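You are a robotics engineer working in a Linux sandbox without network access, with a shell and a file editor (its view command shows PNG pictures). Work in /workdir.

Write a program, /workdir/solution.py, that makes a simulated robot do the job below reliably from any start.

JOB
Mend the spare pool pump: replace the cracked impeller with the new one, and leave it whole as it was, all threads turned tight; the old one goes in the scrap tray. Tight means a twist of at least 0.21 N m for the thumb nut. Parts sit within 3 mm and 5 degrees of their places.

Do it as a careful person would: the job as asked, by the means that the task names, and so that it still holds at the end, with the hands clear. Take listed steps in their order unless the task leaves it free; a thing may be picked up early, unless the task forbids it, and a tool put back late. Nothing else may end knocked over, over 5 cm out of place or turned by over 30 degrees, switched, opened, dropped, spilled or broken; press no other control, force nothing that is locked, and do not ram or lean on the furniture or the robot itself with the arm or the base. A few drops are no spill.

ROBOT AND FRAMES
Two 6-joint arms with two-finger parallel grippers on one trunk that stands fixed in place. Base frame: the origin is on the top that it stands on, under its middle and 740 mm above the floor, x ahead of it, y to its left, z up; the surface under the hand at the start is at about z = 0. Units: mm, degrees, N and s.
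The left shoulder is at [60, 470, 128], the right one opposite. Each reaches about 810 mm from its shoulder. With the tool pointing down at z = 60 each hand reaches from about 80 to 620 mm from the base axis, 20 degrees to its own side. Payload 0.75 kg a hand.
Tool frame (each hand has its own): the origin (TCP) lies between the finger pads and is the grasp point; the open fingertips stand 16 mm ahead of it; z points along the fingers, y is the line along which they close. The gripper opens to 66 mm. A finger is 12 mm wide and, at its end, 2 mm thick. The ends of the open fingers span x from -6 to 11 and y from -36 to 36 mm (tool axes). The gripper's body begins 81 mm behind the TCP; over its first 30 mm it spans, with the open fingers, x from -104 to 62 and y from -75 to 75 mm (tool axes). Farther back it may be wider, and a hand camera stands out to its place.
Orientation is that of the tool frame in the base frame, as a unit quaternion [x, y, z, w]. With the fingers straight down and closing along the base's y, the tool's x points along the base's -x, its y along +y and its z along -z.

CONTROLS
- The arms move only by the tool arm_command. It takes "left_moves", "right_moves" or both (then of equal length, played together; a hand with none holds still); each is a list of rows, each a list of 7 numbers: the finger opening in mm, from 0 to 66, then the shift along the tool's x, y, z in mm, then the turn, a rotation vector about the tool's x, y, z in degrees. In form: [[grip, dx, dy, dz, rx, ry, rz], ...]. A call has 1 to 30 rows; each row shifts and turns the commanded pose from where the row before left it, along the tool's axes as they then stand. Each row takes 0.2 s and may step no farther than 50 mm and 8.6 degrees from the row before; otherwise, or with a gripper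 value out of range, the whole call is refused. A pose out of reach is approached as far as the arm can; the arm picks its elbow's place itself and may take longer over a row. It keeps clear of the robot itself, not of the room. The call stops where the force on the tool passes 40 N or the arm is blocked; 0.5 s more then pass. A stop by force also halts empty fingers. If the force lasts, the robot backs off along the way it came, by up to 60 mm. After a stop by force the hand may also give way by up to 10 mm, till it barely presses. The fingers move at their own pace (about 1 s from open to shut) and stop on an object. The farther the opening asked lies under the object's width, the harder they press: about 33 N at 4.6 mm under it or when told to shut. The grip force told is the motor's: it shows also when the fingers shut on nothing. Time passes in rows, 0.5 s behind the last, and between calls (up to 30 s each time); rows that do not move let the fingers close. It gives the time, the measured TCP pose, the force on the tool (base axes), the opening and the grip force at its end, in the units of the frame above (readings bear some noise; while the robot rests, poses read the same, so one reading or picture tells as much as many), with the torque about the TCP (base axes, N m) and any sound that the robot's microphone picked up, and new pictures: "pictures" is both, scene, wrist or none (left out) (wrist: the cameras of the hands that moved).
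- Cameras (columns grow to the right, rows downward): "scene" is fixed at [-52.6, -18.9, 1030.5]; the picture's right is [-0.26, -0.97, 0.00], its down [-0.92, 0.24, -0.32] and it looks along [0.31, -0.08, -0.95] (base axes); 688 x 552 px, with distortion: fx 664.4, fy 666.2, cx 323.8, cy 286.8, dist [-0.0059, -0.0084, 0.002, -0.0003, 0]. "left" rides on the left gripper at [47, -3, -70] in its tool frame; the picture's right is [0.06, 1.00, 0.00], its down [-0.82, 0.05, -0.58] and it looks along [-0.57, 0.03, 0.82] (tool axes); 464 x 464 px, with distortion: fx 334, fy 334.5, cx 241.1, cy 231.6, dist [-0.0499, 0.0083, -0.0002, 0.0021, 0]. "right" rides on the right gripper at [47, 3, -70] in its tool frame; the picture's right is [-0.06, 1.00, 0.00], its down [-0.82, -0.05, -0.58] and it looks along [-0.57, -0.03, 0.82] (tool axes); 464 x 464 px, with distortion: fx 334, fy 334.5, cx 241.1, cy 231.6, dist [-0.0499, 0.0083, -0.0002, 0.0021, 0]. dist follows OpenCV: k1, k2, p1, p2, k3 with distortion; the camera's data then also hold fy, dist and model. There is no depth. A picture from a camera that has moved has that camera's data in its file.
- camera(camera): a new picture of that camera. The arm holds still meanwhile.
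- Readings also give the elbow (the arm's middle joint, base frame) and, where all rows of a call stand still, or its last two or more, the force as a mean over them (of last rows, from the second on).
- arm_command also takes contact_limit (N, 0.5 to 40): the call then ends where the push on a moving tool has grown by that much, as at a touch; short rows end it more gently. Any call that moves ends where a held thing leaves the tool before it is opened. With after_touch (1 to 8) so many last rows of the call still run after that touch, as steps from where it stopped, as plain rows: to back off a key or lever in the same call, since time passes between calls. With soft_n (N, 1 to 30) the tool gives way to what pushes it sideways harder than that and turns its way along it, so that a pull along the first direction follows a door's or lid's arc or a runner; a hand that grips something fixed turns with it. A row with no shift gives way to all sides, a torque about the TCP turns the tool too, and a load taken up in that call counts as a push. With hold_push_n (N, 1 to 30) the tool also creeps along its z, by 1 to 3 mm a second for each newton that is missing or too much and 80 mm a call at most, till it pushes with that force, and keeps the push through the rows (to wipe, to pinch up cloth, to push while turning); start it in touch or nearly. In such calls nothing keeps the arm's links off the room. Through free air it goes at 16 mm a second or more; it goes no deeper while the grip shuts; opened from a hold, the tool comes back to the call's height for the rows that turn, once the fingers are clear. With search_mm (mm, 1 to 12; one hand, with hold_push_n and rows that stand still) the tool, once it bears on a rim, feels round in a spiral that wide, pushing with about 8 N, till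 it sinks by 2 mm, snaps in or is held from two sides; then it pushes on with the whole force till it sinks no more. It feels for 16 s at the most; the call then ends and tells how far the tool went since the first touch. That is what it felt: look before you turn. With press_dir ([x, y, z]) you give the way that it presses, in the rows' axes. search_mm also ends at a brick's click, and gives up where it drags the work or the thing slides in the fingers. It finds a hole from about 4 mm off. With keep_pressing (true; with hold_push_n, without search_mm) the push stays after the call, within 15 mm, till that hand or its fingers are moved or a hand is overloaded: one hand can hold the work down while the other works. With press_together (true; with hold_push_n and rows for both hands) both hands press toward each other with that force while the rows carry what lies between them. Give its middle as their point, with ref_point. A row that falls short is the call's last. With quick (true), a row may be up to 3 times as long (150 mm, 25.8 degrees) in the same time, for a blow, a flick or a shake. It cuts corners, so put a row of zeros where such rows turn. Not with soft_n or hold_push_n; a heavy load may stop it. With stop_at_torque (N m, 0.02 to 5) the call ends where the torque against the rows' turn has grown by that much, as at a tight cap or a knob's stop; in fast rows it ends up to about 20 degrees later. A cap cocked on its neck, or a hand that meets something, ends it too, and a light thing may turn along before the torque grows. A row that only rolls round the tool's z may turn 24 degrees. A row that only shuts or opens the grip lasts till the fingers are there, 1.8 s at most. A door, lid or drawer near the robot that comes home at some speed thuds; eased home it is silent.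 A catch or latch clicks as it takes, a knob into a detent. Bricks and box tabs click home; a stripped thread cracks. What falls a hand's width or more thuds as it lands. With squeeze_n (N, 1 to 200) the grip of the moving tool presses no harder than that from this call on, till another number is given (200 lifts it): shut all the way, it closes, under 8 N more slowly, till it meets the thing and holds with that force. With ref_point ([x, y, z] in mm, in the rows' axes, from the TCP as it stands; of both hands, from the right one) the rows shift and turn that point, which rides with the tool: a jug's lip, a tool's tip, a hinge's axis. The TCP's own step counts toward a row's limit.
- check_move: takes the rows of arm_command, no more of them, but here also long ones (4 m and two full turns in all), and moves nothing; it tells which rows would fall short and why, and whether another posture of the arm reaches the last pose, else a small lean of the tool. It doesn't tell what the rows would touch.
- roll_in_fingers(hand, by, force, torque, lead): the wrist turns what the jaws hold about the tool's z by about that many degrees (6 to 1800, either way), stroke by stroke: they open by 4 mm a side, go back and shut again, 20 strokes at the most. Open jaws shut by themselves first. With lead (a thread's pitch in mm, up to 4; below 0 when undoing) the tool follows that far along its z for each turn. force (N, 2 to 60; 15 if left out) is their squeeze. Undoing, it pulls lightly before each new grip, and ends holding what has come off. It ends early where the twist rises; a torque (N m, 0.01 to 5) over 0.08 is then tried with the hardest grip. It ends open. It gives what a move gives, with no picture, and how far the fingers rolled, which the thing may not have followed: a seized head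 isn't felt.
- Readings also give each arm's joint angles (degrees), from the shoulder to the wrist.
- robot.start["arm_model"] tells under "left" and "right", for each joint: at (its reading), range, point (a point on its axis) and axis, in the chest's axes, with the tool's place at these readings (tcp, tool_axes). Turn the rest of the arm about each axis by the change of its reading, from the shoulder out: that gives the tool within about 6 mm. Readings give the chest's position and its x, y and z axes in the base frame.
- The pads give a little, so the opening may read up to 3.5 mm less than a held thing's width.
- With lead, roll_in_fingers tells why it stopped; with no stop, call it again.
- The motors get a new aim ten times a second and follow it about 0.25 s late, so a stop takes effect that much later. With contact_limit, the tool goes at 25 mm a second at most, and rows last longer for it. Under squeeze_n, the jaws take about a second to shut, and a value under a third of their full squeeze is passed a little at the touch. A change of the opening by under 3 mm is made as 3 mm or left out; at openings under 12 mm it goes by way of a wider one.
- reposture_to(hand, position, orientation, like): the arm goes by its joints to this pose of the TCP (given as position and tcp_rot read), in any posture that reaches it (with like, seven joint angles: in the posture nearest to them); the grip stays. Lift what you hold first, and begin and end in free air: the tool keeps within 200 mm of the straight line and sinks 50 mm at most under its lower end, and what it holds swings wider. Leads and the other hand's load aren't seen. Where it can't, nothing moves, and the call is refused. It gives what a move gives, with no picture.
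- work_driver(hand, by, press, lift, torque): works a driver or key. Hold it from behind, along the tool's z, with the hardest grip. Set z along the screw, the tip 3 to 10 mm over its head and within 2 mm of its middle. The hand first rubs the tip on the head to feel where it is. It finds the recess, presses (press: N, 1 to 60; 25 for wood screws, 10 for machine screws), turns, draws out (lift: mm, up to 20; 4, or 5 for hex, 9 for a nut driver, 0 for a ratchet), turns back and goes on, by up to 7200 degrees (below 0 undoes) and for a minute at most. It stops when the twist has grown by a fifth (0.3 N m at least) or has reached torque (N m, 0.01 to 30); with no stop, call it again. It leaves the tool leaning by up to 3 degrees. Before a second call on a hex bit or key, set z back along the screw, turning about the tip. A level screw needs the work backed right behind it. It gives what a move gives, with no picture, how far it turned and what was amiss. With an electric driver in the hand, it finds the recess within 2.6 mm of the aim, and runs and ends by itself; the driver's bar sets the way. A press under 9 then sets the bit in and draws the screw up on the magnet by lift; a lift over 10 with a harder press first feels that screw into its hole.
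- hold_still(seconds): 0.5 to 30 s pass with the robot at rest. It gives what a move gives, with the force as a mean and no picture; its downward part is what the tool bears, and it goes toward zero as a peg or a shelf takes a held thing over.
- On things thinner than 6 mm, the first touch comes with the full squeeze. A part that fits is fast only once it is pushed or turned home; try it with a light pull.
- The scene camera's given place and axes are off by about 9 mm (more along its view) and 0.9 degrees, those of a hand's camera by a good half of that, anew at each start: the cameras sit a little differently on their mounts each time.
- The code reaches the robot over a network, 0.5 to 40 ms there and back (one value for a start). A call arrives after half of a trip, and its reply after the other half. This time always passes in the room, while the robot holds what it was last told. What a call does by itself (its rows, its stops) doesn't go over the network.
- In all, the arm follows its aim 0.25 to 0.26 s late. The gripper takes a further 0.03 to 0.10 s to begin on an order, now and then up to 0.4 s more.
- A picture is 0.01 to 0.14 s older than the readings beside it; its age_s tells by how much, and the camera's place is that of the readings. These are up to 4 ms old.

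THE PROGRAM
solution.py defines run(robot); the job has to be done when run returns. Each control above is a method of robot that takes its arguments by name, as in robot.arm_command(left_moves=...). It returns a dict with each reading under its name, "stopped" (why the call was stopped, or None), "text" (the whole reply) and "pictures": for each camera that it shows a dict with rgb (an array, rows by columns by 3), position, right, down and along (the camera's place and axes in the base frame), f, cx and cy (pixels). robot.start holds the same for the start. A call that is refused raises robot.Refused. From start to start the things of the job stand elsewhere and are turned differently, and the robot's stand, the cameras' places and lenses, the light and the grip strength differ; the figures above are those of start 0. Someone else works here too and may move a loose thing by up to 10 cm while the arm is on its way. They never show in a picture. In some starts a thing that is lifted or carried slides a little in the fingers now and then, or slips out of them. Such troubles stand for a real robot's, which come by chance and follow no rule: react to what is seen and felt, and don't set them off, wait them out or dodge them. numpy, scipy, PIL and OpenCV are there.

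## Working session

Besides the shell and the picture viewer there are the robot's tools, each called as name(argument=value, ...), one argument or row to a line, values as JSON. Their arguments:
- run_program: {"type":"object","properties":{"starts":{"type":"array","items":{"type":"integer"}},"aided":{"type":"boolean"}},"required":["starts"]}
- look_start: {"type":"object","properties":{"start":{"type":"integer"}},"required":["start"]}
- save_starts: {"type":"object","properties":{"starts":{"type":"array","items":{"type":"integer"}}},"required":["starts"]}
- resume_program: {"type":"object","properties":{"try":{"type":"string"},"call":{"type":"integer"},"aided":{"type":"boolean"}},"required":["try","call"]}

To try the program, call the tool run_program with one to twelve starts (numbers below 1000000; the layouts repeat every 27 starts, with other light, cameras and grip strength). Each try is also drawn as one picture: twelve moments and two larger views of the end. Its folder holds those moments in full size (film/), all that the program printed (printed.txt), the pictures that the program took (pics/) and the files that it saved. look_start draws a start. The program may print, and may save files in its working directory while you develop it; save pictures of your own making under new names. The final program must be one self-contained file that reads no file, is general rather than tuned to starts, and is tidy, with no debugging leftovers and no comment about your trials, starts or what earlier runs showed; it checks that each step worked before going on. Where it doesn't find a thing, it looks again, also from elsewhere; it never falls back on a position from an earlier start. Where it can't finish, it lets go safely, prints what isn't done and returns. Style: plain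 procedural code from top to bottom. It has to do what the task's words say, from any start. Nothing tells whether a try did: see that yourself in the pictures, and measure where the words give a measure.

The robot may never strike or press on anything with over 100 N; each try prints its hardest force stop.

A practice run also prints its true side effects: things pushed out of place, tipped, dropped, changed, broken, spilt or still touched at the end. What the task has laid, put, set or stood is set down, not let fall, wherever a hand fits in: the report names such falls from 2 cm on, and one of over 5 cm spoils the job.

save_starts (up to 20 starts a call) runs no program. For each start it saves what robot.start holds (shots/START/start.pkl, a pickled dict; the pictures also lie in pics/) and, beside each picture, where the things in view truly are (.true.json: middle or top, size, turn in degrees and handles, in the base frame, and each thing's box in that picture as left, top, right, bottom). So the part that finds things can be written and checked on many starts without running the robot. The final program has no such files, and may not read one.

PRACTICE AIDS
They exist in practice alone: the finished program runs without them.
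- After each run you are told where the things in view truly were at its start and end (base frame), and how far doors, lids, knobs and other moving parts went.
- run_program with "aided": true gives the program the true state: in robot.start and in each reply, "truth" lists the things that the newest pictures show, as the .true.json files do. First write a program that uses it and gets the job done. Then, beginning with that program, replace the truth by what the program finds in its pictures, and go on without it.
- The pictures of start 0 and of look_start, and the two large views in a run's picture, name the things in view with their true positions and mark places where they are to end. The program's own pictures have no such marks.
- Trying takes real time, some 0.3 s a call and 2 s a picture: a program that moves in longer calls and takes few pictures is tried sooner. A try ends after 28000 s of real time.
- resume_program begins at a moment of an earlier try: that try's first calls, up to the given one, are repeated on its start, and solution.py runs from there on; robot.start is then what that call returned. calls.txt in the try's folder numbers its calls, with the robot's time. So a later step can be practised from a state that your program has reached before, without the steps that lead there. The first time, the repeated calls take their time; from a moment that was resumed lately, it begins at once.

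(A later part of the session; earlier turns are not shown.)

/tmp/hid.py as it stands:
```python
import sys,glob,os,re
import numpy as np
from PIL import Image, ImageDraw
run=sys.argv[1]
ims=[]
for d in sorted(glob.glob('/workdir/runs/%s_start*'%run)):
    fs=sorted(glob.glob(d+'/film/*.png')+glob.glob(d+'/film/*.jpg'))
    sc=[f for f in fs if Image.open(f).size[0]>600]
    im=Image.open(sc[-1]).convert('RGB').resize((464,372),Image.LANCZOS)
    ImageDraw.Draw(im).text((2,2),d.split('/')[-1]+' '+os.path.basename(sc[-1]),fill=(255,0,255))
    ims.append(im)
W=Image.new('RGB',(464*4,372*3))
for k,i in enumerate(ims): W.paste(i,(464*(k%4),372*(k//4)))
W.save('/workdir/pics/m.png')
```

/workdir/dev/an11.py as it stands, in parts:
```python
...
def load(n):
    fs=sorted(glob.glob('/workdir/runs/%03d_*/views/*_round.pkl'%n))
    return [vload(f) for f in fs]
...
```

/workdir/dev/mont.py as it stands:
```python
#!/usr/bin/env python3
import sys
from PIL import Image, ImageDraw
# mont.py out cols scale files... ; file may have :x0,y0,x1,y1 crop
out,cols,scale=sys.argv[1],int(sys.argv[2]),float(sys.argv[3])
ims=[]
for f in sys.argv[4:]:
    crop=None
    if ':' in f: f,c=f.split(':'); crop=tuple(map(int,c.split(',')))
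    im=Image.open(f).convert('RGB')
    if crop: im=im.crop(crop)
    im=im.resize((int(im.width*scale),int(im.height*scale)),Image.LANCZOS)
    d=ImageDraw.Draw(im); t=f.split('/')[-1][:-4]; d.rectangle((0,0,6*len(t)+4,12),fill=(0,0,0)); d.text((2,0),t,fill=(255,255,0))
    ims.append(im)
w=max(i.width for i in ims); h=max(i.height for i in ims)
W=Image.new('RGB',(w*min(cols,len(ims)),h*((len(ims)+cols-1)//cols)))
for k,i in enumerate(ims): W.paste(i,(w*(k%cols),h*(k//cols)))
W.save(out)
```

View /workdir/pics/m.png

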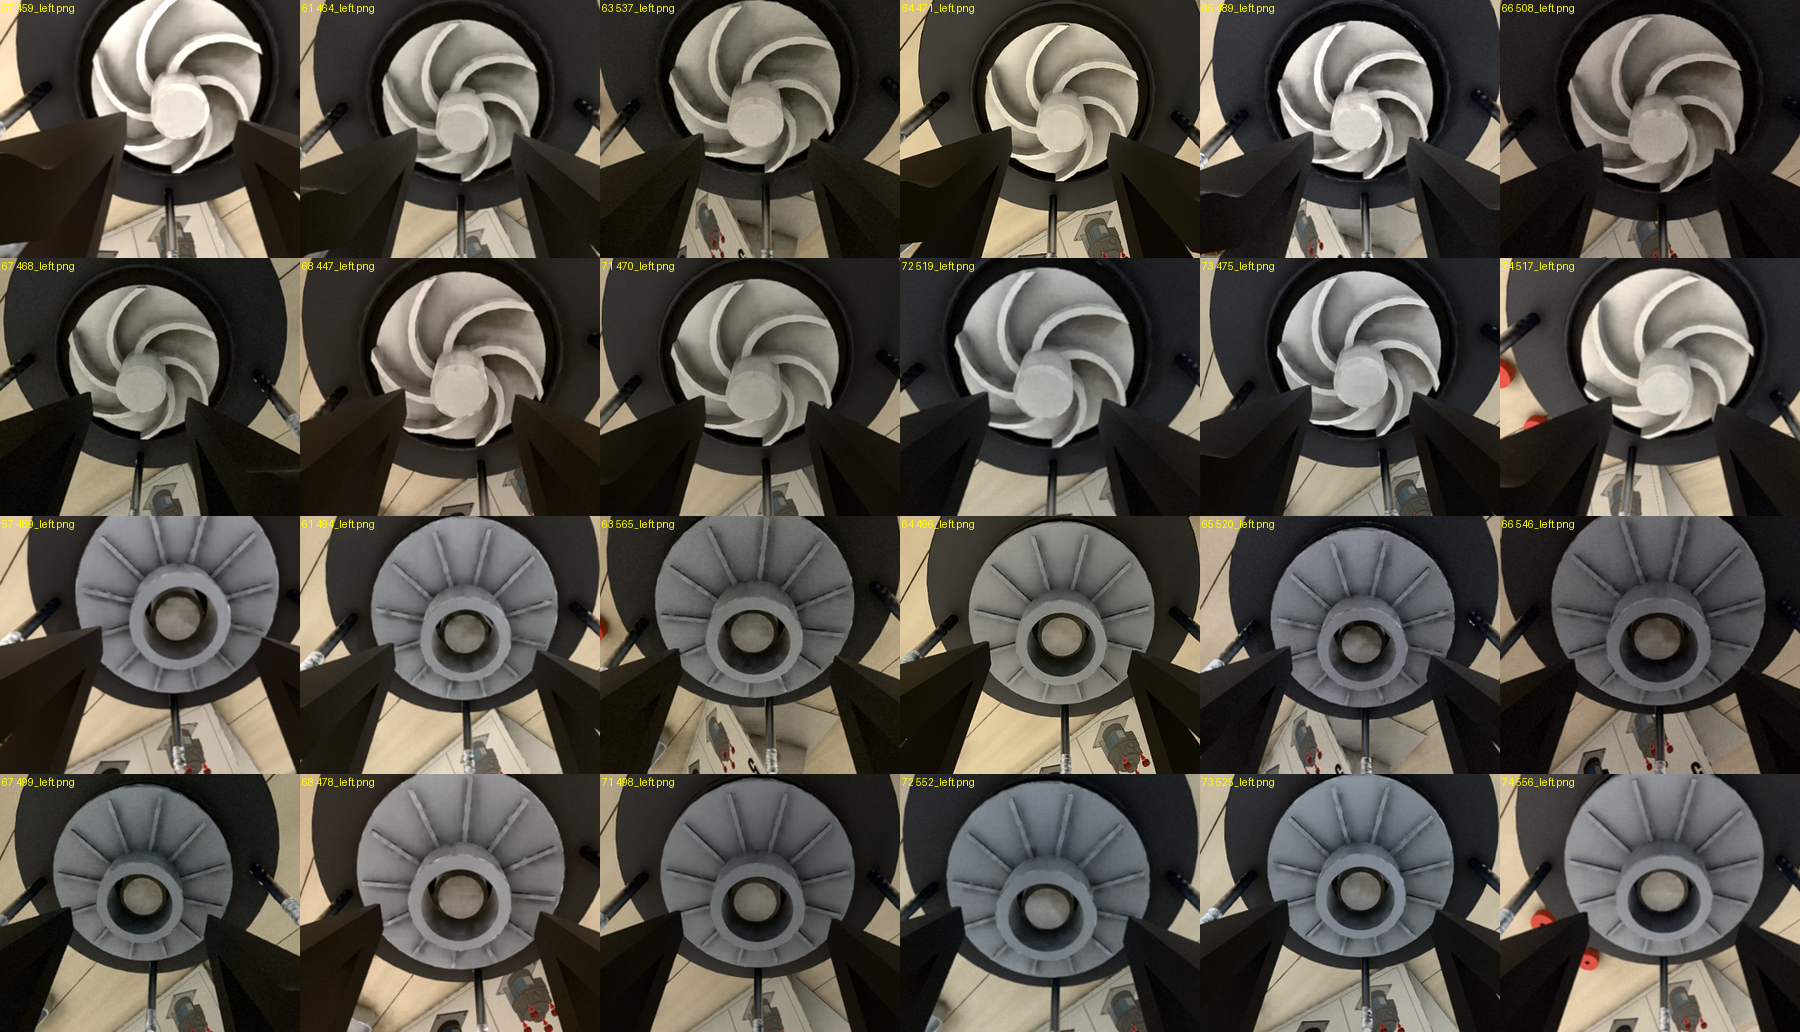

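run_program(
  starts=[77,79,80,1001,2345,27182,31415,40007,99991,123456,654321,777777],
)

```text
start 77: the program ran to its end; ended at 1877 s after 1068 calls; force stops 0; side effects: none; picture: runs/063_start77/film.png
truly, at the start (base frame, mm): new impeller middle [185.0, 160.0, 16.0], turned -172.0 degrees; pump diffuser middle [348.0, 35.0, 161.0], turned -90.0 degrees; pump housing middle [334.0, 35.0, 181.0], turned -90.0 degrees; thumb nut middle [303.0, 81.0, 202.0], turned -90.0 degrees; thumb nut middle [394.0, 81.0, 202.0], turned -90.0 degrees; thumb nut middle [303.0, -10.0, 202.0], turned -90.0 degrees; thumb nut middle [394.0, -10.0, 202.0], turned -90.0 degrees; spare scrap top [201.0, -197.0, 4.0], turned -150.0 degrees; leaflet middle [578.0, -282.0, 133.0], turned -93.0 degrees; scrap tray middle [201.0, -197.0, 15.0], turned -150.0 degrees
truly, at the end (base frame, mm): pump diffuser middle [348.0, 35.0, 161.0], turned -91.0 degrees; pump housing middle [334.0, 36.0, 181.0], turned -91.0 degrees; thumb nut middle [303.0, 81.0, 202.0], turned -72.0 degrees; thumb nut middle [394.0, 81.0, 202.0], turned 2.0 degrees; thumb nut middle [303.0, -10.0, 202.0], turned -15.0 degrees; thumb nut middle [394.0, -10.0, 202.0], turned 171.0 degrees; cracked impeller middle [198.0, -198.0, 20.0], turned -151.0 degrees; spare scrap top [201.0, -197.0, 4.0], turned -150.0 degrees; leaflet middle [578.0, -282.0, 133.0], turned -93.0 degrees; scrap tray middle [201.0, -197.0, 15.0], turned -150.0 degrees
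Mishap: the housing isn't where it was.
The first nut is tight, at about 0.48 N m.
The third nut is tight, at about 0.42 N m.
The second nut is tight, at about 0.46 N m.
The fourth nut is tight, at about 0.40 N m.
The pump is mended.

start 79: the program ran to its end; ended at 1607 s after 952 calls; force stops 0; side effects: none; picture: runs/063_start79/film.png
truly, at the start (base frame, mm): new impeller middle [196.0, -21.0, 16.0], turned 24.0 degrees; pump diffuser middle [348.0, 106.0, 161.0], turned -90.0 degrees; pump housing middle [334.0, 106.0, 181.0], turned -90.0 degrees; thumb nut middle [303.0, 152.0, 202.0], turned -90.0 degrees; thumb nut middle [394.0, 152.0, 202.0], turned -90.0 degrees; thumb nut middle [303.0, 61.0, 202.0], turned -90.0 degrees; thumb nut middle [394.0, 61.0, 202.0], turned -90.0 degrees; spare scrap top [328.0, -244.0, 4.0], turned -90.0 degrees; scrap tray middle [328.0, -244.0, 15.0], turned -90.0 degrees; leaflet middle [547.0, -176.0, 133.0], turned -107.0 degrees
truly, at the end (base frame, mm): pump diffuser middle [348.0, 107.0, 161.0], turned -92.0 degrees; pump housing middle [334.0, 107.0, 181.0], turned -91.0 degrees; thumb nut middle [303.0, 152.0, 202.0], turned 18.0 degrees; thumb nut middle [394.0, 152.0, 202.0], turned -14.0 degrees; thumb nut middle [303.0, 61.0, 202.0], turned -59.0 degrees; thumb nut middle [394.0, 61.0, 202.0], turned -5.0 degrees; cracked impeller middle [330.0, -252.0, 20.0], turned -91.0 degrees; spare scrap top [328.0, -244.0, 4.0], turned -90.0 degrees; scrap tray middle [328.0, -244.0, 15.0], turned -90.0 degrees
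The first nut is tight, at about 0.47 N m.
Mishap: the third nut isn't where it was.
The third nut is tight, at about 0.42 N m.
The second nut is tight, at about 0.51 N m.
The fourth nut is tight, at about 0.38 N m.
The pump is mended.

start 80: the program ran to its end; ended at 1611 s after 985 calls; force stops 0; side effects: none; picture: runs/063_start80/film.png
truly, at the start (base frame, mm): new impeller middle [167.0, -56.0, 16.0], turned 142.0 degrees; pump diffuser middle [348.0, 106.0, 161.0], turned -90.0 degrees; pump housing middle [334.0, 106.0, 181.0], turned -90.0 degrees; thumb nut middle [303.0, 152.0, 202.0], turned -90.0 degrees; thumb nut middle [394.0, 152.0, 202.0], turned -90.0 degrees; thumb nut middle [303.0, 61.0, 202.0], turned -90.0 degrees; thumb nut middle [394.0, 61.0, 202.0], turned -90.0 degrees; spare scrap top [328.0, -244.0, 4.0], turned -90.0 degrees; scrap tray middle [328.0, -244.0, 15.0], turned -90.0 degrees
truly, at the end (base frame, mm): pump diffuser middle [348.0, 107.0, 161.0], turned -88.0 degrees; pump housing middle [334.0, 107.0, 181.0], turned -90.0 degrees; thumb nut middle [303.0, 152.0, 202.0], turned 11.0 degrees; thumb nut middle [394.0, 152.0, 202.0], turned -13.0 degrees; thumb nut middle [303.0, 61.0, 202.0], turned -63.0 degrees; thumb nut middle [394.0, 61.0, 202.0], turned 14.0 degrees; cracked impeller middle [328.0, -248.0, 20.0], turned 156.0 degrees; spare scrap top [328.0, -244.0, 4.0], turned -90.0 degrees; scrap tray middle [328.0, -244.0, 15.0], turned -90.0 degrees
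Mishap: the left hand was stopped on its way.
The first nut is tight, at about 0.45 N m.
The third nut is tight, at about 0.40 N m.
The second nut is tight, at about 0.48 N m.
The fourth nut is tight, at about 0.41 N m.
The pump is mended.

start 1001: the program ran to its end; ended at 1927 s after 1142 calls; force stops 0; side effects: none; picture: runs/063_start1001/film.png
truly, at the start (base frame, mm): new impeller middle [264.0, -77.0, 16.0], turned -75.0 degrees; pump housing middle [370.0, 71.0, 181.0], turned -90.0 degrees; thumb nut middle [338.0, 116.0, 202.0], turned -90.0 degrees; thumb nut middle [429.0, 116.0, 202.0], turned -90.0 degrees; thumb nut middle [338.0, 25.0, 202.0], turned -90.0 degrees; thumb nut middle [429.0, 25.0, 202.0], turned -90.0 degrees; spare scrap top [363.0, -279.0, 4.0], turned -90.0 degrees; scrap tray middle [363.0, -279.0, 15.0], turned -90.0 degrees
truly, at the end (base frame, mm): pump diffuser middle [383.0, 71.0, 161.0], turned -90.0 degrees; pump housing middle [369.0, 71.0, 181.0], turned -90.0 degrees; thumb nut middle [338.0, 116.0, 202.0], turned -32.0 degrees; thumb nut middle [429.0, 116.0, 202.0], turned 8.0 degrees; thumb nut middle [338.0, 25.0, 202.0], turned 7.0 degrees; thumb nut middle [429.0, 25.0, 202.0], turned -16.0 degrees; cracked impeller middle [361.0, -280.0, 20.0], turned 179.0 degrees; spare scrap top [363.0, -279.0, 4.0], turned -90.0 degrees; scrap tray middle [363.0, -279.0, 15.0], turned -90.0 degrees
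Mishap: the new impeller isn't in its seat.
Mishap: the new impeller isn't in its seat.
The first nut is tight, at about 0.43 N m.
Mishap: the third nut isn't where it was.
The third nut is tight, at about 0.42 N m.
The second nut is tight, at about 0.44 N m.
The fourth nut is tight, at about 0.51 N m.
The pump is mended.

start 2345: the program ran to its end; ended at 1737 s after 947 calls; force stops 0; side effects: none; picture: runs/063_start2345/film.png
truly, at the start (base frame, mm): new impeller middle [185.0, 160.0, 16.0], turned -172.0 degrees; pump diffuser middle [348.0, 35.0, 161.0], turned -90.0 degrees; pump housing middle [334.0, 35.0, 181.0], turned -90.0 degrees; thumb nut middle [303.0, 81.0, 202.0], turned -90.0 degrees; thumb nut middle [394.0, 81.0, 202.0], turned -90.0 degrees; thumb nut middle [303.0, -10.0, 202.0], turned -90.0 degrees; thumb nut middle [394.0, -10.0, 202.0], turned -90.0 degrees; spare scrap top [201.0, -197.0, 4.0], turned -150.0 degrees; leaflet middle [578.0, -282.0, 133.0], turned -93.0 degrees; scrap tray middle [201.0, -197.0, 15.0], turned -150.0 degrees
truly, at the end (base frame, mm): pump diffuser middle [347.0, 36.0, 161.0], turned -90.0 degrees; pump housing middle [334.0, 36.0, 181.0], turned -90.0 degrees; thumb nut middle [303.0, 81.0, 202.0], turned 17.0 degrees; thumb nut middle [394.0, 81.0, 202.0], turned 12.0 degrees; thumb nut middle [303.0, -10.0, 202.0], turned -39.0 degrees; thumb nut middle [394.0, -10.0, 202.0], turned -151.0 degrees; cracked impeller middle [200.0, -199.0, 20.0], turned -153.0 degrees; spare scrap top [201.0, -197.0, 4.0], turned -150.0 degrees; leaflet middle [578.0, -282.0, 133.0], turned -93.0 degrees; scrap tray middle [201.0, -197.0, 15.0], turned -150.0 degrees
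The first nut is tight, at about 0.42 N m.
The third nut is tight, at about 0.44 N m.
The second nut is tight, at about 0.45 N m.
The fourth nut is tight, at about 0.38 N m.
The pump is mended.

start 27182: the program ran to its end; ended at 1812 s after 1005 calls; force stops 0; side effects: none; picture: runs/063_start27182/film.png
truly, at the start (base frame, mm): new impeller middle [234.0, -92.0, 16.0], turned -32.0 degrees; pump diffuser middle [348.0, 35.0, 161.0], turned -90.0 degrees; pump housing middle [334.0, 35.0, 181.0], turned -90.0 degrees; thumb nut middle [303.0, 81.0, 202.0], turned -90.0 degrees; thumb nut middle [394.0, 81.0, 202.0], turned -90.0 degrees; thumb nut middle [303.0, -10.0, 202.0], turned -90.0 degrees; thumb nut middle [394.0, -10.0, 202.0], turned -90.0 degrees; cracked impeller middle [348.0, 35.0, 158.0], turned -90.0 degrees; spare scrap top [328.0, -315.0, 4.0], turned -90.0 degrees; scrap tray middle [328.0, -315.0, 15.0], turned -90.0 degrees; leaflet middle [600.0, -273.0, 133.0], turned -92.0 degrees
truly, at the end (base frame, mm): new impeller middle [349.0, 35.0, 158.0], turned 30.0 degrees; pump diffuser middle [348.0, 36.0, 161.0], turned -90.0 degrees; pump housing middle [335.0, 36.0, 181.0], turned -90.0 degrees; thumb nut middle [303.0, 81.0, 202.0], turned -51.0 degrees; thumb nut middle [394.0, 81.0, 202.0], turned 20.0 degrees; thumb nut middle [303.0, -10.0, 202.0], turned -36.0 degrees; thumb nut middle [394.0, -10.0, 202.0], turned -2.0 degrees; cracked impeller middle [325.0, -311.0, 20.0], turned -96.0 degrees; spare scrap top [328.0, -315.0, 4.0], turned -90.0 degrees; scrap tray middle [328.0, -315.0, 15.0], turned -90.0 degrees; leaflet middle [600.0, -273.0, 133.0], turned -92.0 degrees
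Mishap: the old impeller isn't where it was.
The first nut is tight, at about 0.43 N m.
The third nut is tight, at about 0.42 N m.
The second nut is tight, at about 0.39 N m.
The fourth nut is tight, at about 0.39 N m.
The pump is mended.

start 31415: the program ran to its end; ended at 1360 s after 844 calls; force stops 0; side effects: none; picture: runs/063_start31415/film.png
truly, at the start (base frame, mm): new impeller middle [134.0, -35.0, 16.0], turned 39.0 degrees; pump diffuser middle [277.0, 106.0, 161.0], turned -90.0 degrees; pump housing middle [264.0, 106.0, 181.0], turned -90.0 degrees; thumb nut middle [232.0, 152.0, 202.0], turned -90.0 degrees; thumb nut middle [323.0, 152.0, 202.0], turned -90.0 degrees; thumb nut middle [232.0, 61.0, 202.0], turned -90.0 degrees; thumb nut middle [323.0, 61.0, 202.0], turned -90.0 degrees; cracked impeller middle [277.0, 106.0, 158.0], turned -90.0 degrees; spare scrap top [257.0, -244.0, 4.0], turned -90.0 degrees; scrap tray middle [257.0, -244.0, 15.0], turned -90.0 degrees; leaflet middle [474.0, -154.0, 133.0], turned -102.0 degrees
truly, at the end (base frame, mm): pump diffuser middle [278.0, 107.0, 161.0], turned -91.0 degrees; pump housing middle [264.0, 105.0, 181.0], turned -90.0 degrees; thumb nut middle [232.0, 152.0, 202.0], turned 98.0 degrees; thumb nut middle [323.0, 152.0, 202.0], turned 3.0 degrees; thumb nut middle [232.0, 61.0, 202.0], turned 28.0 degrees; thumb nut middle [323.0, 61.0, 202.0], turned 16.0 degrees; cracked impeller middle [258.0, -244.0, 20.0], turned 52.0 degrees; spare scrap top [257.0, -244.0, 4.0], turned -90.0 degrees; scrap tray middle [257.0, -244.0, 15.0], turned -90.0 degrees; leaflet middle [474.0, -154.0, 133.0], turned -102.0 degrees
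The first nut is tight, at about 0.39 N m.
The third nut is tight, at about 0.43 N m.
The second nut is tight, at about 0.45 N m.
The fourth nut is tight, at about 0.40 N m.
The pump is mended.

start 40007: the program ran to its end; ended at 1667 s after 965 calls; force stops 0; side effects: none; picture: runs/063_start40007/film.png
truly, at the start (base frame, mm): new impeller middle [234.0, -92.0, 16.0], turned -32.0 degrees; pump diffuser middle [348.0, 35.0, 161.0], turned -90.0 degrees; pump housing middle [334.0, 35.0, 181.0], turned -90.0 degrees; thumb nut middle [303.0, 81.0, 202.0], turned -90.0 degrees; thumb nut middle [394.0, 81.0, 202.0], turned -90.0 degrees; thumb nut middle [303.0, -10.0, 202.0], turned -90.0 degrees; thumb nut middle [394.0, -10.0, 202.0], turned -90.0 degrees; cracked impeller middle [348.0, 35.0, 158.0], turned -90.0 degrees; spare scrap top [328.0, -315.0, 4.0], turned -90.0 degrees; scrap tray middle [328.0, -315.0, 15.0], turned -90.0 degrees; leaflet middle [600.0, -273.0, 133.0], turned -92.0 degrees
truly, at the end (base frame, mm): new impeller middle [348.0, 35.0, 158.0], turned 30.0 degrees; pump diffuser middle [347.0, 36.0, 161.0], turned -90.0 degrees; pump housing middle [335.0, 35.0, 181.0], turned -90.0 degrees; thumb nut middle [303.0, 81.0, 202.0], turned 14.0 degrees; thumb nut middle [394.0, 81.0, 202.0], turned 6.0 degrees; thumb nut middle [303.0, -10.0, 202.0], turned 28.0 degrees; thumb nut middle [394.0, -10.0, 202.0], turned -33.0 degrees; cracked impeller middle [332.0, -317.0, 20.0], turned 166.0 degrees; spare scrap top [328.0, -315.0, 4.0], turned -90.0 degrees; scrap tray middle [328.0, -315.0, 15.0], turned -90.0 degrees; leaflet middle [600.0, -273.0, 133.0], turned -92.0 degrees
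Mishap: the new impeller isn't in its seat.
The first nut is tight, at about 0.45 N m.
The third nut is tight, at about 0.42 N m.
The second nut is tight, at about 0.41 N m.
The fourth nut is tight, at about 0.40 N m.
The pump is mended.

start 99991: the program ran to its end; ended at 1551 s after 879 calls; force stops 0; side effects: none; picture: runs/063_start99991/film.png
truly, at the start (base frame, mm): new impeller middle [203.0, 47.0, 16.0], turned 132.0 degrees; pump diffuser middle [348.0, 106.0, 161.0], turned -90.0 degrees; pump housing middle [334.0, 106.0, 181.0], turned -90.0 degrees; thumb nut middle [303.0, 152.0, 202.0], turned -90.0 degrees; thumb nut middle [394.0, 152.0, 202.0], turned -90.0 degrees; thumb nut middle [303.0, 61.0, 202.0], turned -90.0 degrees; thumb nut middle [394.0, 61.0, 202.0], turned -90.0 degrees; spare scrap top [328.0, -244.0, 4.0], turned -90.0 degrees; scrap tray middle [328.0, -244.0, 15.0], turned -90.0 degrees
truly, at the end (base frame, mm): pump diffuser middle [348.0, 106.0, 161.0], turned -90.0 degrees; pump housing middle [333.0, 106.0, 181.0], turned -90.0 degrees; thumb nut middle [303.0, 152.0, 202.0], turned 20.0 degrees; thumb nut middle [394.0, 152.0, 202.0], turned -24.0 degrees; thumb nut middle [303.0, 61.0, 202.0], turned 31.0 degrees; thumb nut middle [394.0, 61.0, 202.0], turned 16.0 degrees; cracked impeller middle [336.0, -253.0, 20.0], turned -152.0 degrees; spare scrap top [328.0, -244.0, 4.0], turned -90.0 degrees; scrap tray middle [328.0, -244.0, 15.0], turned -90.0 degrees
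Mishap: the new impeller isn't in its seat.
The first nut is tight, at about 0.39 N m.
The third nut is tight, at about 0.39 N m.
The second nut is tight, at about 0.41 N m.
The fourth nut is tight, at about 0.39 N m.
The pump is mended.

start 123456: the program ran to its end; ended at 1730 s after 950 calls; force stops 0; side effects: none; picture: runs/063_start123456/film.png
truly, at the start (base frame, mm): new impeller middle [213.0, -21.0, 16.0], turned 158.0 degrees; pump housing middle [370.0, 71.0, 181.0], turned -90.0 degrees; thumb nut middle [338.0, 116.0, 202.0], turned -90.0 degrees; thumb nut middle [429.0, 116.0, 202.0], turned -90.0 degrees; thumb nut middle [338.0, 25.0, 202.0], turned -90.0 degrees; thumb nut middle [429.0, 25.0, 202.0], turned -90.0 degrees; spare scrap top [363.0, -279.0, 4.0], turned -90.0 degrees; scrap tray middle [363.0, -279.0, 15.0], turned -90.0 degrees; leaflet middle [583.0, -225.0, 133.0], turned -88.0 degrees
truly, at the end (base frame, mm): pump housing middle [370.0, 71.0, 181.0], turned -90.0 degrees; thumb nut middle [338.0, 116.0, 202.0], turned -21.0 degrees; thumb nut middle [429.0, 116.0, 202.0], turned -3.0 degrees; thumb nut middle [338.0, 25.0, 202.0], turned -24.0 degrees; thumb nut middle [429.0, 25.0, 202.0], turned 25.0 degrees; cracked impeller middle [364.0, -284.0, 20.0], turned -146.0 degrees; spare scrap top [363.0, -279.0, 4.0], turned -90.0 degrees; scrap tray middle [363.0, -279.0, 15.0], turned -90.0 degrees; leaflet middle [583.0, -225.0, 133.0], turned -88.0 degrees
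Mishap: a place is out of the left arm's reach.
The first nut is tight, at about 0.40 N m.
The third nut is tight, at about 0.43 N m.
The second nut is tight, at about 0.42 N m.
The fourth nut is tight, at about 0.40 N m.
The pump is mended.

start 654321: the program ran to its end; ended at 1537 s after 877 calls; force stops 0; side effects: none; picture: runs/063_start654321/film.png
truly, at the start (base frame, mm): new impeller middle [212.0, -18.0, 16.0], turned 155.0 degrees; pump diffuser middle [348.0, 106.0, 161.0], turned -90.0 degrees; pump housing middle [334.0, 106.0, 181.0], turned -90.0 degrees; thumb nut middle [303.0, 152.0, 202.0], turned -90.0 degrees; thumb nut middle [394.0, 152.0, 202.0], turned -90.0 degrees; thumb nut middle [303.0, 61.0, 202.0], turned -90.0 degrees; thumb nut middle [394.0, 61.0, 202.0], turned -90.0 degrees; spare scrap top [328.0, -244.0, 4.0], turned -90.0 degrees; scrap tray middle [328.0, -244.0, 15.0], turned -90.0 degrees; leaflet middle [549.0, -198.0, 133.0], turned -103.0 degrees
truly, at the end (base frame, mm): pump diffuser middle [348.0, 106.0, 161.0], turned -90.0 degrees; pump housing middle [334.0, 107.0, 181.0], turned -90.0 degrees; thumb nut middle [303.0, 152.0, 202.0], turned 7.0 degrees; thumb nut middle [394.0, 152.0, 202.0], turned -105.0 degrees; thumb nut middle [303.0, 61.0, 202.0], turned 21.0 degrees; cracked impeller middle [331.0, -244.0, 20.0], turned -109.0 degrees; spare scrap top [328.0, -244.0, 4.0], turned -90.0 degrees; scrap tray middle [328.0, -244.0, 15.0], turned -90.0 degrees; leaflet middle [549.0, -198.0, 133.0], turned -103.0 degrees
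The first nut is tight, at about 0.43 N m.
The third nut is tight, at about 0.39 N m.
The second nut is tight, at about 0.38 N m.
The fourth nut is tight, at about 0.43 N m.
The pump is mended.

start 777777: the program ran to its end; ended at 1791 s after 1020 calls; force stops 0; side effects: none; picture: runs/063_start777777/film.png
truly, at the start (base frame, mm): new impeller middle [196.0, -232.0, 16.0], turned 142.0 degrees; pump housing middle [334.0, -35.0, 181.0], turned -90.0 degrees; thumb nut middle [303.0, 10.0, 202.0], turned -90.0 degrees; thumb nut middle [394.0, 10.0, 202.0], turned -90.0 degrees; thumb nut middle [303.0, -81.0, 202.0], turned -90.0 degrees; thumb nut middle [394.0, -81.0, 202.0], turned -90.0 degrees; spare scrap top [328.0, -385.0, 4.0], turned -90.0 degrees; scrap tray middle [328.0, -385.0, 15.0], turned -90.0 degrees; leaflet middle [578.0, -341.0, 133.0], turned -98.0 degrees
truly, at the end (base frame, mm): pump housing middle [334.0, -36.0, 181.0], turned -90.0 degrees; thumb nut middle [303.0, 10.0, 202.0], turned -7.0 degrees; thumb nut middle [394.0, 10.0, 202.0], turned -63.0 degrees; thumb nut middle [303.0, -81.0, 202.0], turned -29.0 degrees; thumb nut middle [394.0, -81.0, 202.0], turned 1.0 degrees; cracked impeller middle [329.0, -388.0, 20.0], turned -128.0 degrees; spare scrap top [328.0, -385.0, 4.0], turned -90.0 degrees; scrap tray middle [328.0, -385.0, 15.0], turned -90.0 degrees; leaflet middle [578.0, -341.0, 133.0], turned -98.0 degrees
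The first nut is tight, at about 0.47 N m.
The third nut is tight, at about 0.42 N m.
The second nut is tight, at about 0.46 N m.
The fourth nut is tight, at about 0.41 N m.
The pump is mended.
```

```bash
python3 /tmp/hid.py 063; cd /workdir/runs/063_start80; grep -v "arm_command$" calls.txt | head; ls pics | grep png | sort -n | tr '\n' ' '; ls film
```

```text
000_left.png 000_right.png 000_scene.png 004_left.png 006_left.png 009_left.png 011_left.png 014_left.png 016_left.png 019_left.png 021_left.png 024_left.png 026_left.png 029_left.png 031_left.png 034_left.png 036_left.png 042_right.png 044_right.png 047_right.png 049_right.png 051_right.png 054_right.png 056_right.png 059_right.png 061_right.png 064_right.png 067_right.png 069_right.png 072_right.png 074_right.png 078_left.png 084_left.png 112_left.png 132_left.png 134_left.png 139_left.png 166_left.png 185_left.png 187_left.png 190_left.png 237_left.png 255_left.png 257_left.png 262_left.png 287_left.png 305_left.png 307_left.png 312_left.png 317_left.png 319_left.png 337_left.png 339_left.png 344_left.png 348_left.png 350_left.png 368_left.png 370_left.png 375_left.png 378_left.png 380_left.png 399_left.png 403_right.png 405_right.png 408_right.png 412_right.png 415_right.png 432_right.png 435_right.png 440_left.png 444_left.png 448_left.png 450_left.png 478_left.png 481_left.png 486_left.png 490_left.png 495_left.png 498_left.png 503_left.png 510_left.png 512_left.png 537_left.png 539_left.png 544_left.png 547_left.png 550_left.png 577_left.png 579_left.png 584_left.png 589_left.png 592_left.png 607_left.png 610_left.png 666_left.png 668_left.png 672_left.png 677_left.png 679_left.png 694_left.png 699_left.png 847_left.png 849_left.png 854_left.png 858_left.png 861_left.png 895_left.png 899_left.png 956_left.png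 958_left.png 963_left.png 968_left.png 970_left.png 984_left.png 987_left.png 1047_left.png 00_0s.png
01_58s.png
02_98s.png
03_159s.png
04_254s.png
05_356s.png
06_564s.png
07_734s.png
08_903s.png
09_1122s.png
10_1315s.png
11_1611s.png
```

View /workdir/pics/m.png

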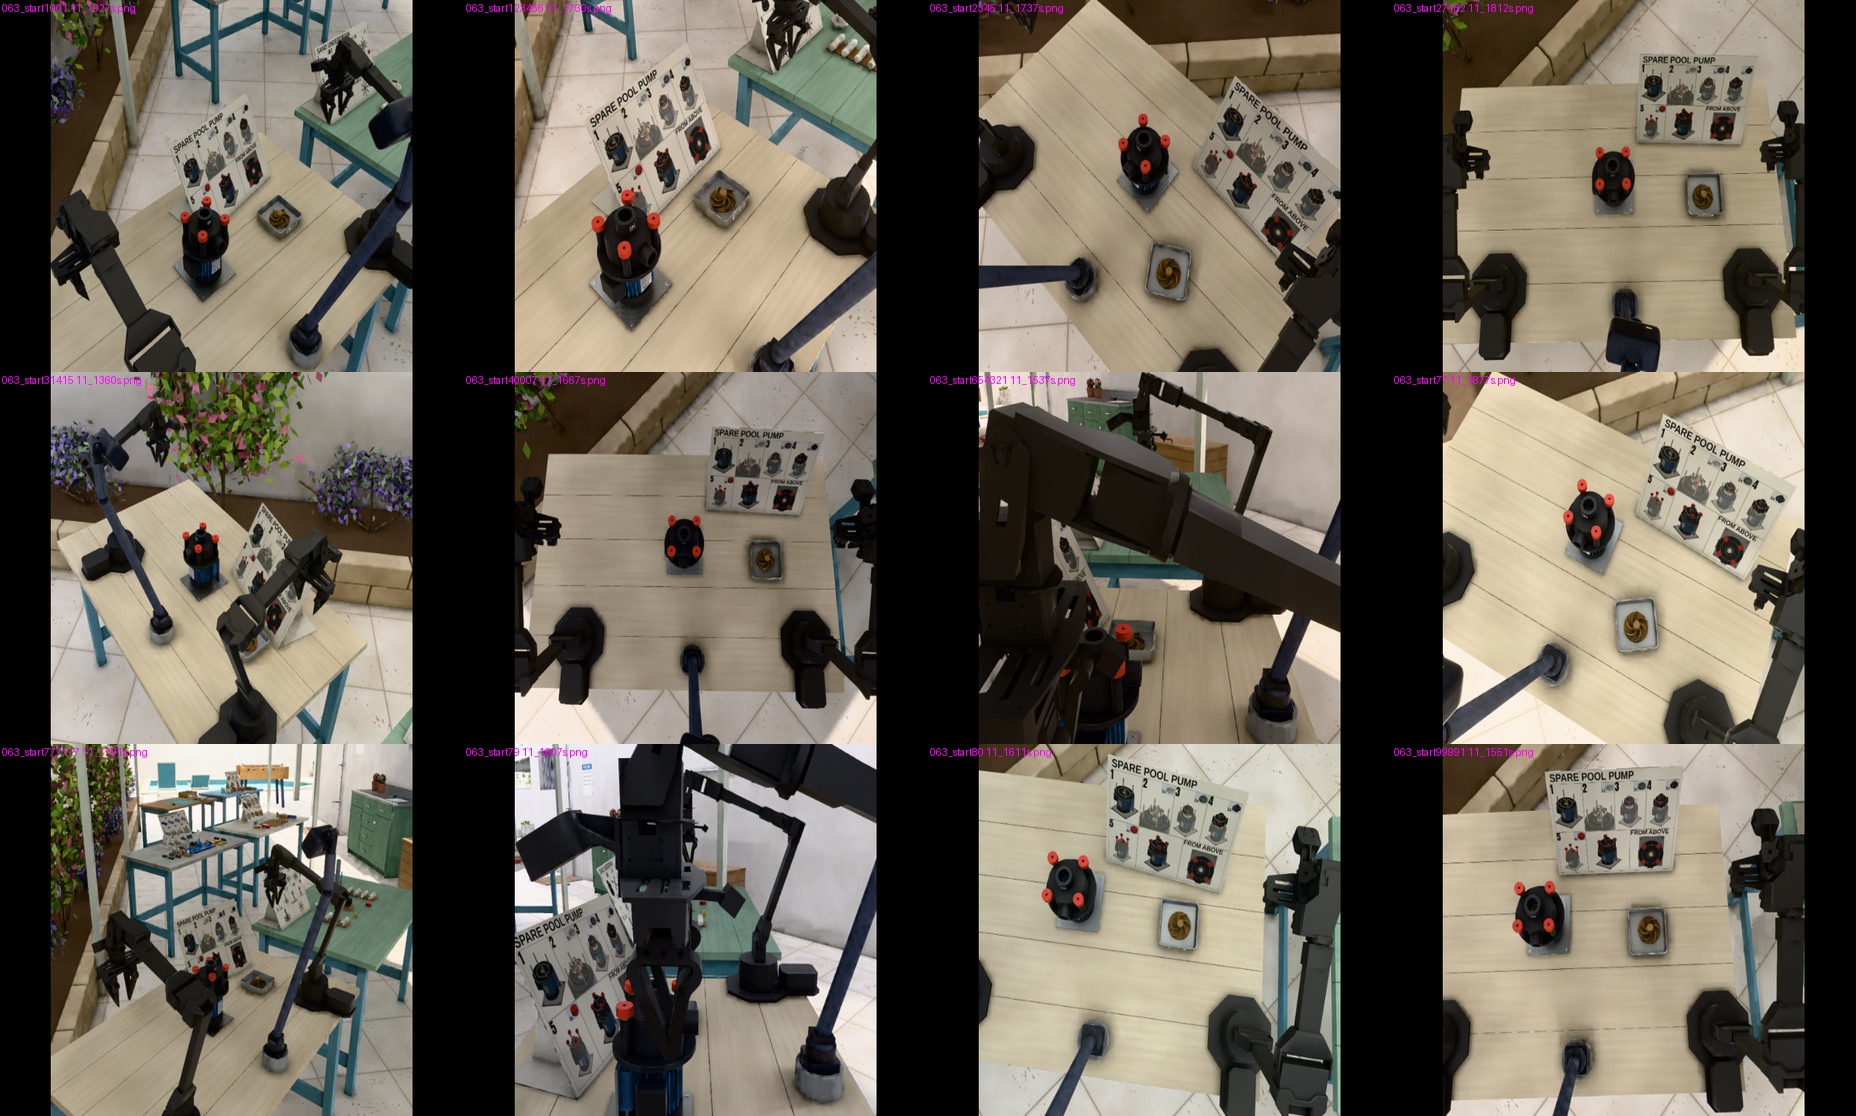

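```bash
cd /workdir/runs; a=$(ls 063_start654321/pics/*_left.png | sort -t/ -k3 -n | tail -1); b=$(ls 063_start79/pics/*_left.png | sort -t/ -k3 -n | tail -1); p=063_start80/pics; python3 /workdir/dev/mont.py /workdir/pics/m.png 5 0.8 $a $b $p/478_left.png $p/481_left.png $p/486_left.png $p/490_left.png $p/495_left.png $p/498_left.png $p/503_left.png $p/510_left.png; sed -n 486,499p 063_start80/calls.txt | tr '\n' ';'; for f in 478 481 486 490 495 498 503; do python3 -c "import json;print($f,json.load(open('$p/${f}_left.json'))['position'])"; done
```

```text
486 892.8 s arm_command;487 893.5 s arm_command;488 894.5 s arm_command;489 895.4 s arm_command;490 896.3 s arm_command;491 898.4 s arm_command;492 899.1 s arm_command;493 900.9 s arm_command;494 902.2 s arm_command;495 902.9 s arm_command;496 906.5 s arm_command;497 907.2 s arm_command;498 908.4 s arm_command;499 909.4 s arm_command;478 [314.7, 131.9, 270.8]
481 [448.9, 356.8, 147.9]
486 [448.2, 355.2, 118.3]
490 [444.7, 355.7, 126.7]
495 [417.5, 393.8, 411.5]
498 [457.1, 383.3, 154.7]
503 [458.0, 381.4, 119.9]
```

View /workdir/pics/m.png

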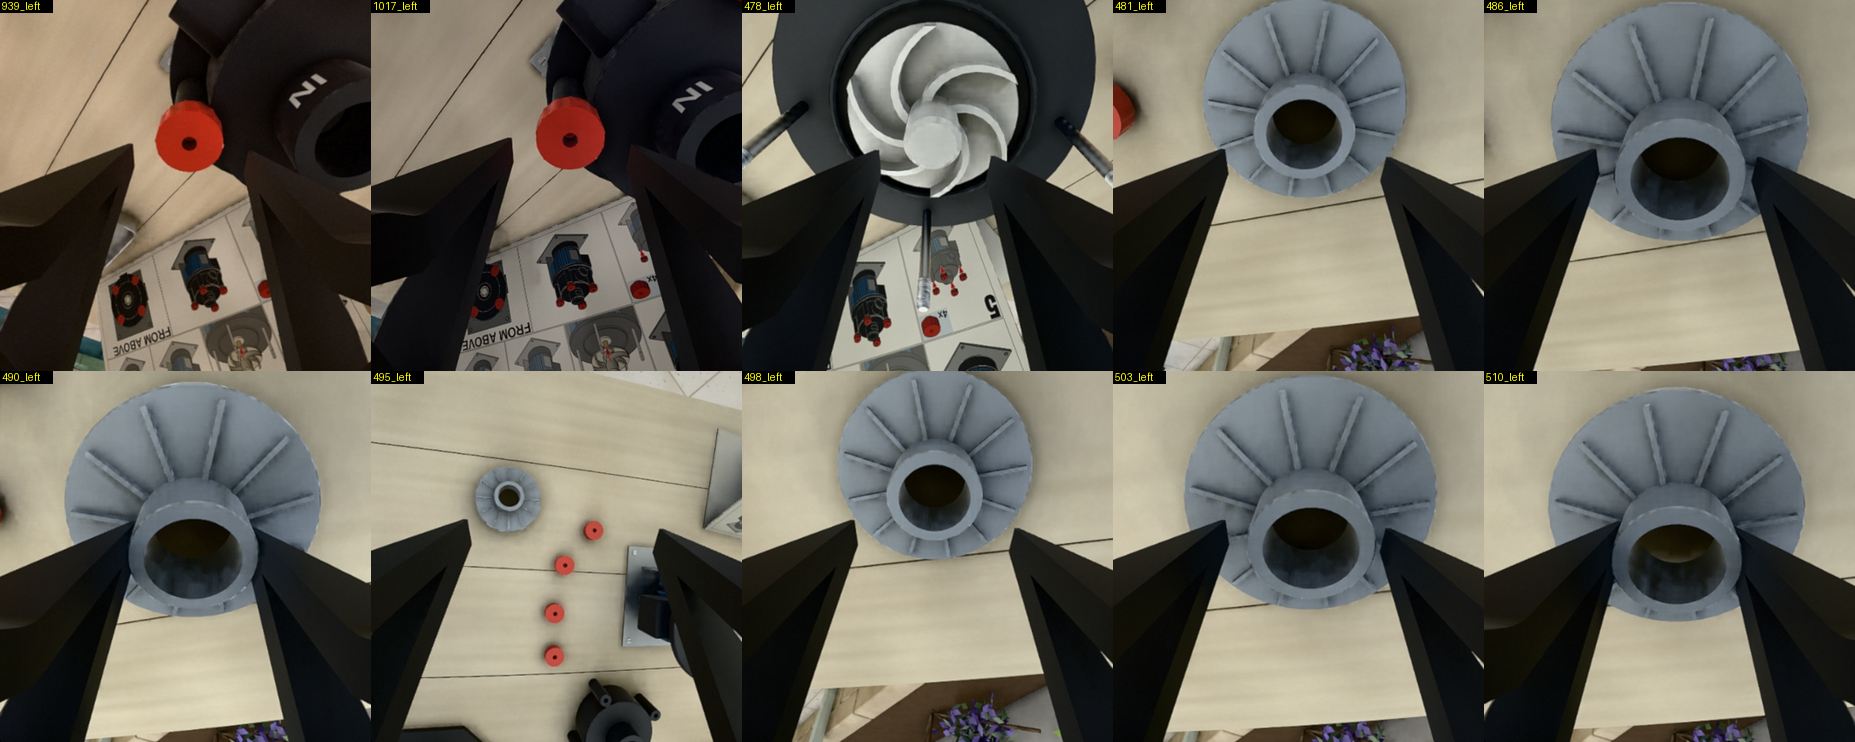

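```bash
cd /workdir/dev; cat p0_dev.py; cat t15.py build.sh res.sh nt.sh; grep -n -A12 "^def sits" p5_handle.py; grep -n "DEV" p5_handle.py p7_job.py
```

```text
# DEV-BEGIN
import pickle, time, os
np.set_printoptions(precision=2, suppress=True, linewidth=220)
DEV = {"n": 0, "log": None, "t0": time.time(), "views": []}
def note(*a):
    if DEV["log"] is None: DEV["log"] = open("notes.txt", "w")
    print("[%d %.0fs]" % (DEV["n"], NOW.get("time", 0)), *[("%.2f" % v if isinstance(v, (float, np.floating)) else v) for v in a], file=DEV["log"], flush=True)
def trace(control, arguments, reply):
    DEV["n"] += 1
    if reply.get("stopped"): note("STOPPED", control, reply["stopped"])
    extra = [l for l in reply.get("text", "").split("\n") if not l.startswith(("time:", "left_", "right_", "chest", "left joints", "right joints", "taken", "stops so far"))]
    if extra and not reply.get("stopped"): note("TEXT", control, " | ".join(extra)[:400])
def checkpoint(name):
    note("CHECKPOINT", name)
    pickle.dump((ARM, NOW, dict(JOB, PARTS=PARTS), DEV["n"]), open("state_%s.pkl" % name, "wb"))
def restore(run, name):
    a, n, j, k = pickle.load(open("/workdir/runs/%s/state_%s.pkl" % (run, name), "rb"))
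    ARM.update(a); NOW.update(n); PARTS.update(j.pop("PARTS", {})); JOB.update(j); DEV["n"] = k
    for p in PARTS.values(): p["kind"] = {"nut": NUT, "impeller": IMPELLER, "diffuser": DIFFUSER, "housing": HOUSING, "tray": TRAY}[p["kind"]["name"]]
def keep(view, tag):
    os.makedirs("views", exist_ok=True)
    name = "%04d_%s" % (DEV["n"], tag)
    pickle.dump((dict(view, truth=NOW.get("truth")), ARM, dict({k: v for k, v in JOB.items() if k not in ("bare", "seen", "strange", "free")}, PARTS={n: dict(p, kind=p["kind"]["name"]) for n, p in PARTS.items()})), open("views/%s.pkl" % name, "wb"))
def truth(name, near=None):
    t = [t for t in NOW.get("truth") or [] if t["name"] == name]
    if near is not None: t = sorted(t, key=lambda t: length(np.array(t["centre"][:2]) - near[:2]))
    return (t[0]["centre"], t[0]["yaw"], t[0]["tilt"]) if t else None
# DEV-END

# DEV-BEGIN
def resync(robot, h):
    ARM[h]['bias'][:] = 0
    p, R = forward(h, ARM[h]['q'] + sag(ARM[h]['q']))
    call(robot, 'reposture_to', hand=h, position=[float(x) for x in p], orientation=[float(x) for x in Rotation.from_matrix(R).as_quat()], like=NOW[h + '_joint angles'])
    ARM[h]['aim'] = (p, R); ARM[h]['lean'][:] = 0
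def tour(robot, h, target, tag, views=((0, 0, 150), (10, 70, 150), (10, -70, 150), (35, 0, 150), (0, 150, 150))):
    for tilt, turn, d in views:
        p, R = viewing_pose(h, target, tilt, turn, d)
        if reaches(h, p, R):
            swing(robot, h, p, R); look(robot, h, tag)
# DEV-END

# DEV-BEGIN
def dev_truth(name, at):
    kind = PARTS[name]["kind"]
    key = {"nut": "thumb nut", "housing": "pump housing", "diffuser": "pump diffuser", "tray": "scrap tray"}.get(kind["name"], "new impeller" if "new" in name else "cracked impeller")
    t = [t for t in NOW.get("truth") or [] if t["name"] == key]
    t = sorted(t, key=lambda t: length(np.array(t["centre"]) - at))
    return "TRUE %s z%s yaw %s tilt %s" % (t[0]["centre"][:2], t[0]["foot_top_z"], t[0]["yaw"], t[0]["tilt"]) if t else ""
# DEV-END

# DEV-BEGIN
def dev_resume(robot):
    DEV["strict"] = STRICT
    if not RESUME: return 0
    restore(RESUME[0], RESUME[1]); NOW.update(robot.start)
    return RESUME[2] if len(RESUME) > 2 else int(RESUME[1][1:])
# DEV-END
RESUME = None  # DEV
STRICT = False  # DEV
UNTIL = 99  # DEV
#!/bin/bash
# build.sh tail.py : development build
cd /workdir/dev; cat p1_core.py p0_dev.py $(ls p[2-8]_*.py) > lib.py; cat lib.py $1 > ../solution.py; python3 -m py_compile ../solution.py; rm -rf ../__pycache__
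#!/bin/bash
# res.sh folder state step until
cd /workdir/dev; printf "RESUME = ('$1','$2',$3)  # DEV\nSTRICT = False  # DEV\nUNTIL = $4  # DEV\n" > /tmp/tres.py; ./build.sh /tmp/tres.py
#!/bin/bash
grep -v "lower\|settle\|  down\|  tight\|regrip\|idle" $(ls -d /workdir/runs/* | tail -1)/notes.txt | grep -A${1:-14} DROPPED | cut -c1-230
345:def sits(robot, hand, name):
346-    """Looks from just above whether a part is in its seat."""
347-    part, kind = PARTS[name], PARTS[name]["kind"]
348-    seen = sight(look(robot, hand, "fitted"), name, 4)
349-    off, turn = part["at"] - part["seat"][0], bearing(part["rot"][:, 0]) - bearing(part["seat"][1][:, 0])
350-    note("FITTED", name, seen, off, wrap(turn, kind["fits"]), np.degrees(part["rot"][:2, 2]))  # DEV
351-    return seen and length(off[:2]) < 2.5 and off[2] < 1.6 and abs(wrap(turn, kind["fits"])) < 4
p5_handle.py:35:    note("sight", name, "score", score, "q", quality, at, bearing(rot[:, 0]), np.degrees(rot[:2, 2]), "moved", at - part["at"], dev_truth(name, at))  # DEV
p5_handle.py:58:    note("pipe", shades.mean(0))  # DEV
p5_handle.py:148:    note("around", name, "q", quality, at - part["at"], to_vector(rot @ part["rot"].T))  # DEV
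p5_handle.py:160:    note("closed", name, opening(hand), lag(hand), NOW[hand + "_grip_force"])  # DEV
p5_handle.py:170:    note("PICK", hand, name, cost)  # DEV
p5_handle.py:179:            note("lifted", opening(hand), lag(hand), NOW[hand + "_ft_force"])  # DEV
p5_handle.py:194:    note("hold", name, "q", quality, hold[0] + kind["grip"] * hold[1][:, 2], "d", hold[0] - part["hold"][0], to_vector(hold[1] @ part["hold"][1].T), "at", at, bearing(rot[:, 0]), dev_truth(name, at))  # DEV
p5_handle.py:205:        note("  lower", true_pose(hand)[0], lag(hand), NOW[hand + "_ft_force"])  # DEV
p5_handle.py:269:    note("askew?", name, agreement, at, np.degrees(np.arccos(rot[2, 2])), at - part["seat"][0], dev_truth(name, at))  # DEV
p5_handle.py:290:    note("UNHOOK", hand, cost, "tilt", np.degrees(np.arcsin(hold[1][0, 2])), "lean", np.degrees(np.arccos(-tool[2, 2])), joints_for(hand, point, tool))  # DEV
p5_handle.py:297:    look(robot, hand, "around")  # DEV
p5_handle.py:322:        note("probe", name, i, "foot", foot, lag(hand), dev_truth(name, at))  # DEV
p5_handle.py:350:    note("FITTED", name, seen, off, wrap(turn, kind["fits"]), np.degrees(part["rot"][:2, 2]))  # DEV
p7_job.py:67:        note("in tray?", off)  # DEV
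p7_job.py:128:            note("TROUBLE", step.__name__, name, trouble)  # DEV
p7_job.py:129:            checkpoint("trouble%d" % DEV["n"])  # DEV
p7_job.py:130:            if DEV.get("strict"): raise SystemExit  # DEV
p7_job.py:156:    done = dev_resume(robot)  # DEV
p7_job.py:159:            checkpoint("s%d" % done)  # DEV
p7_job.py:160:            if done >= UNTIL: return  # DEV
```

```bash
cd /workdir/dev; ./build.sh t15.py; grep -h "FITTED new" /workdir/runs/04[0-7]*/notes.txt | cut -c1-150 | tail -40
```

```text
(no output)
```

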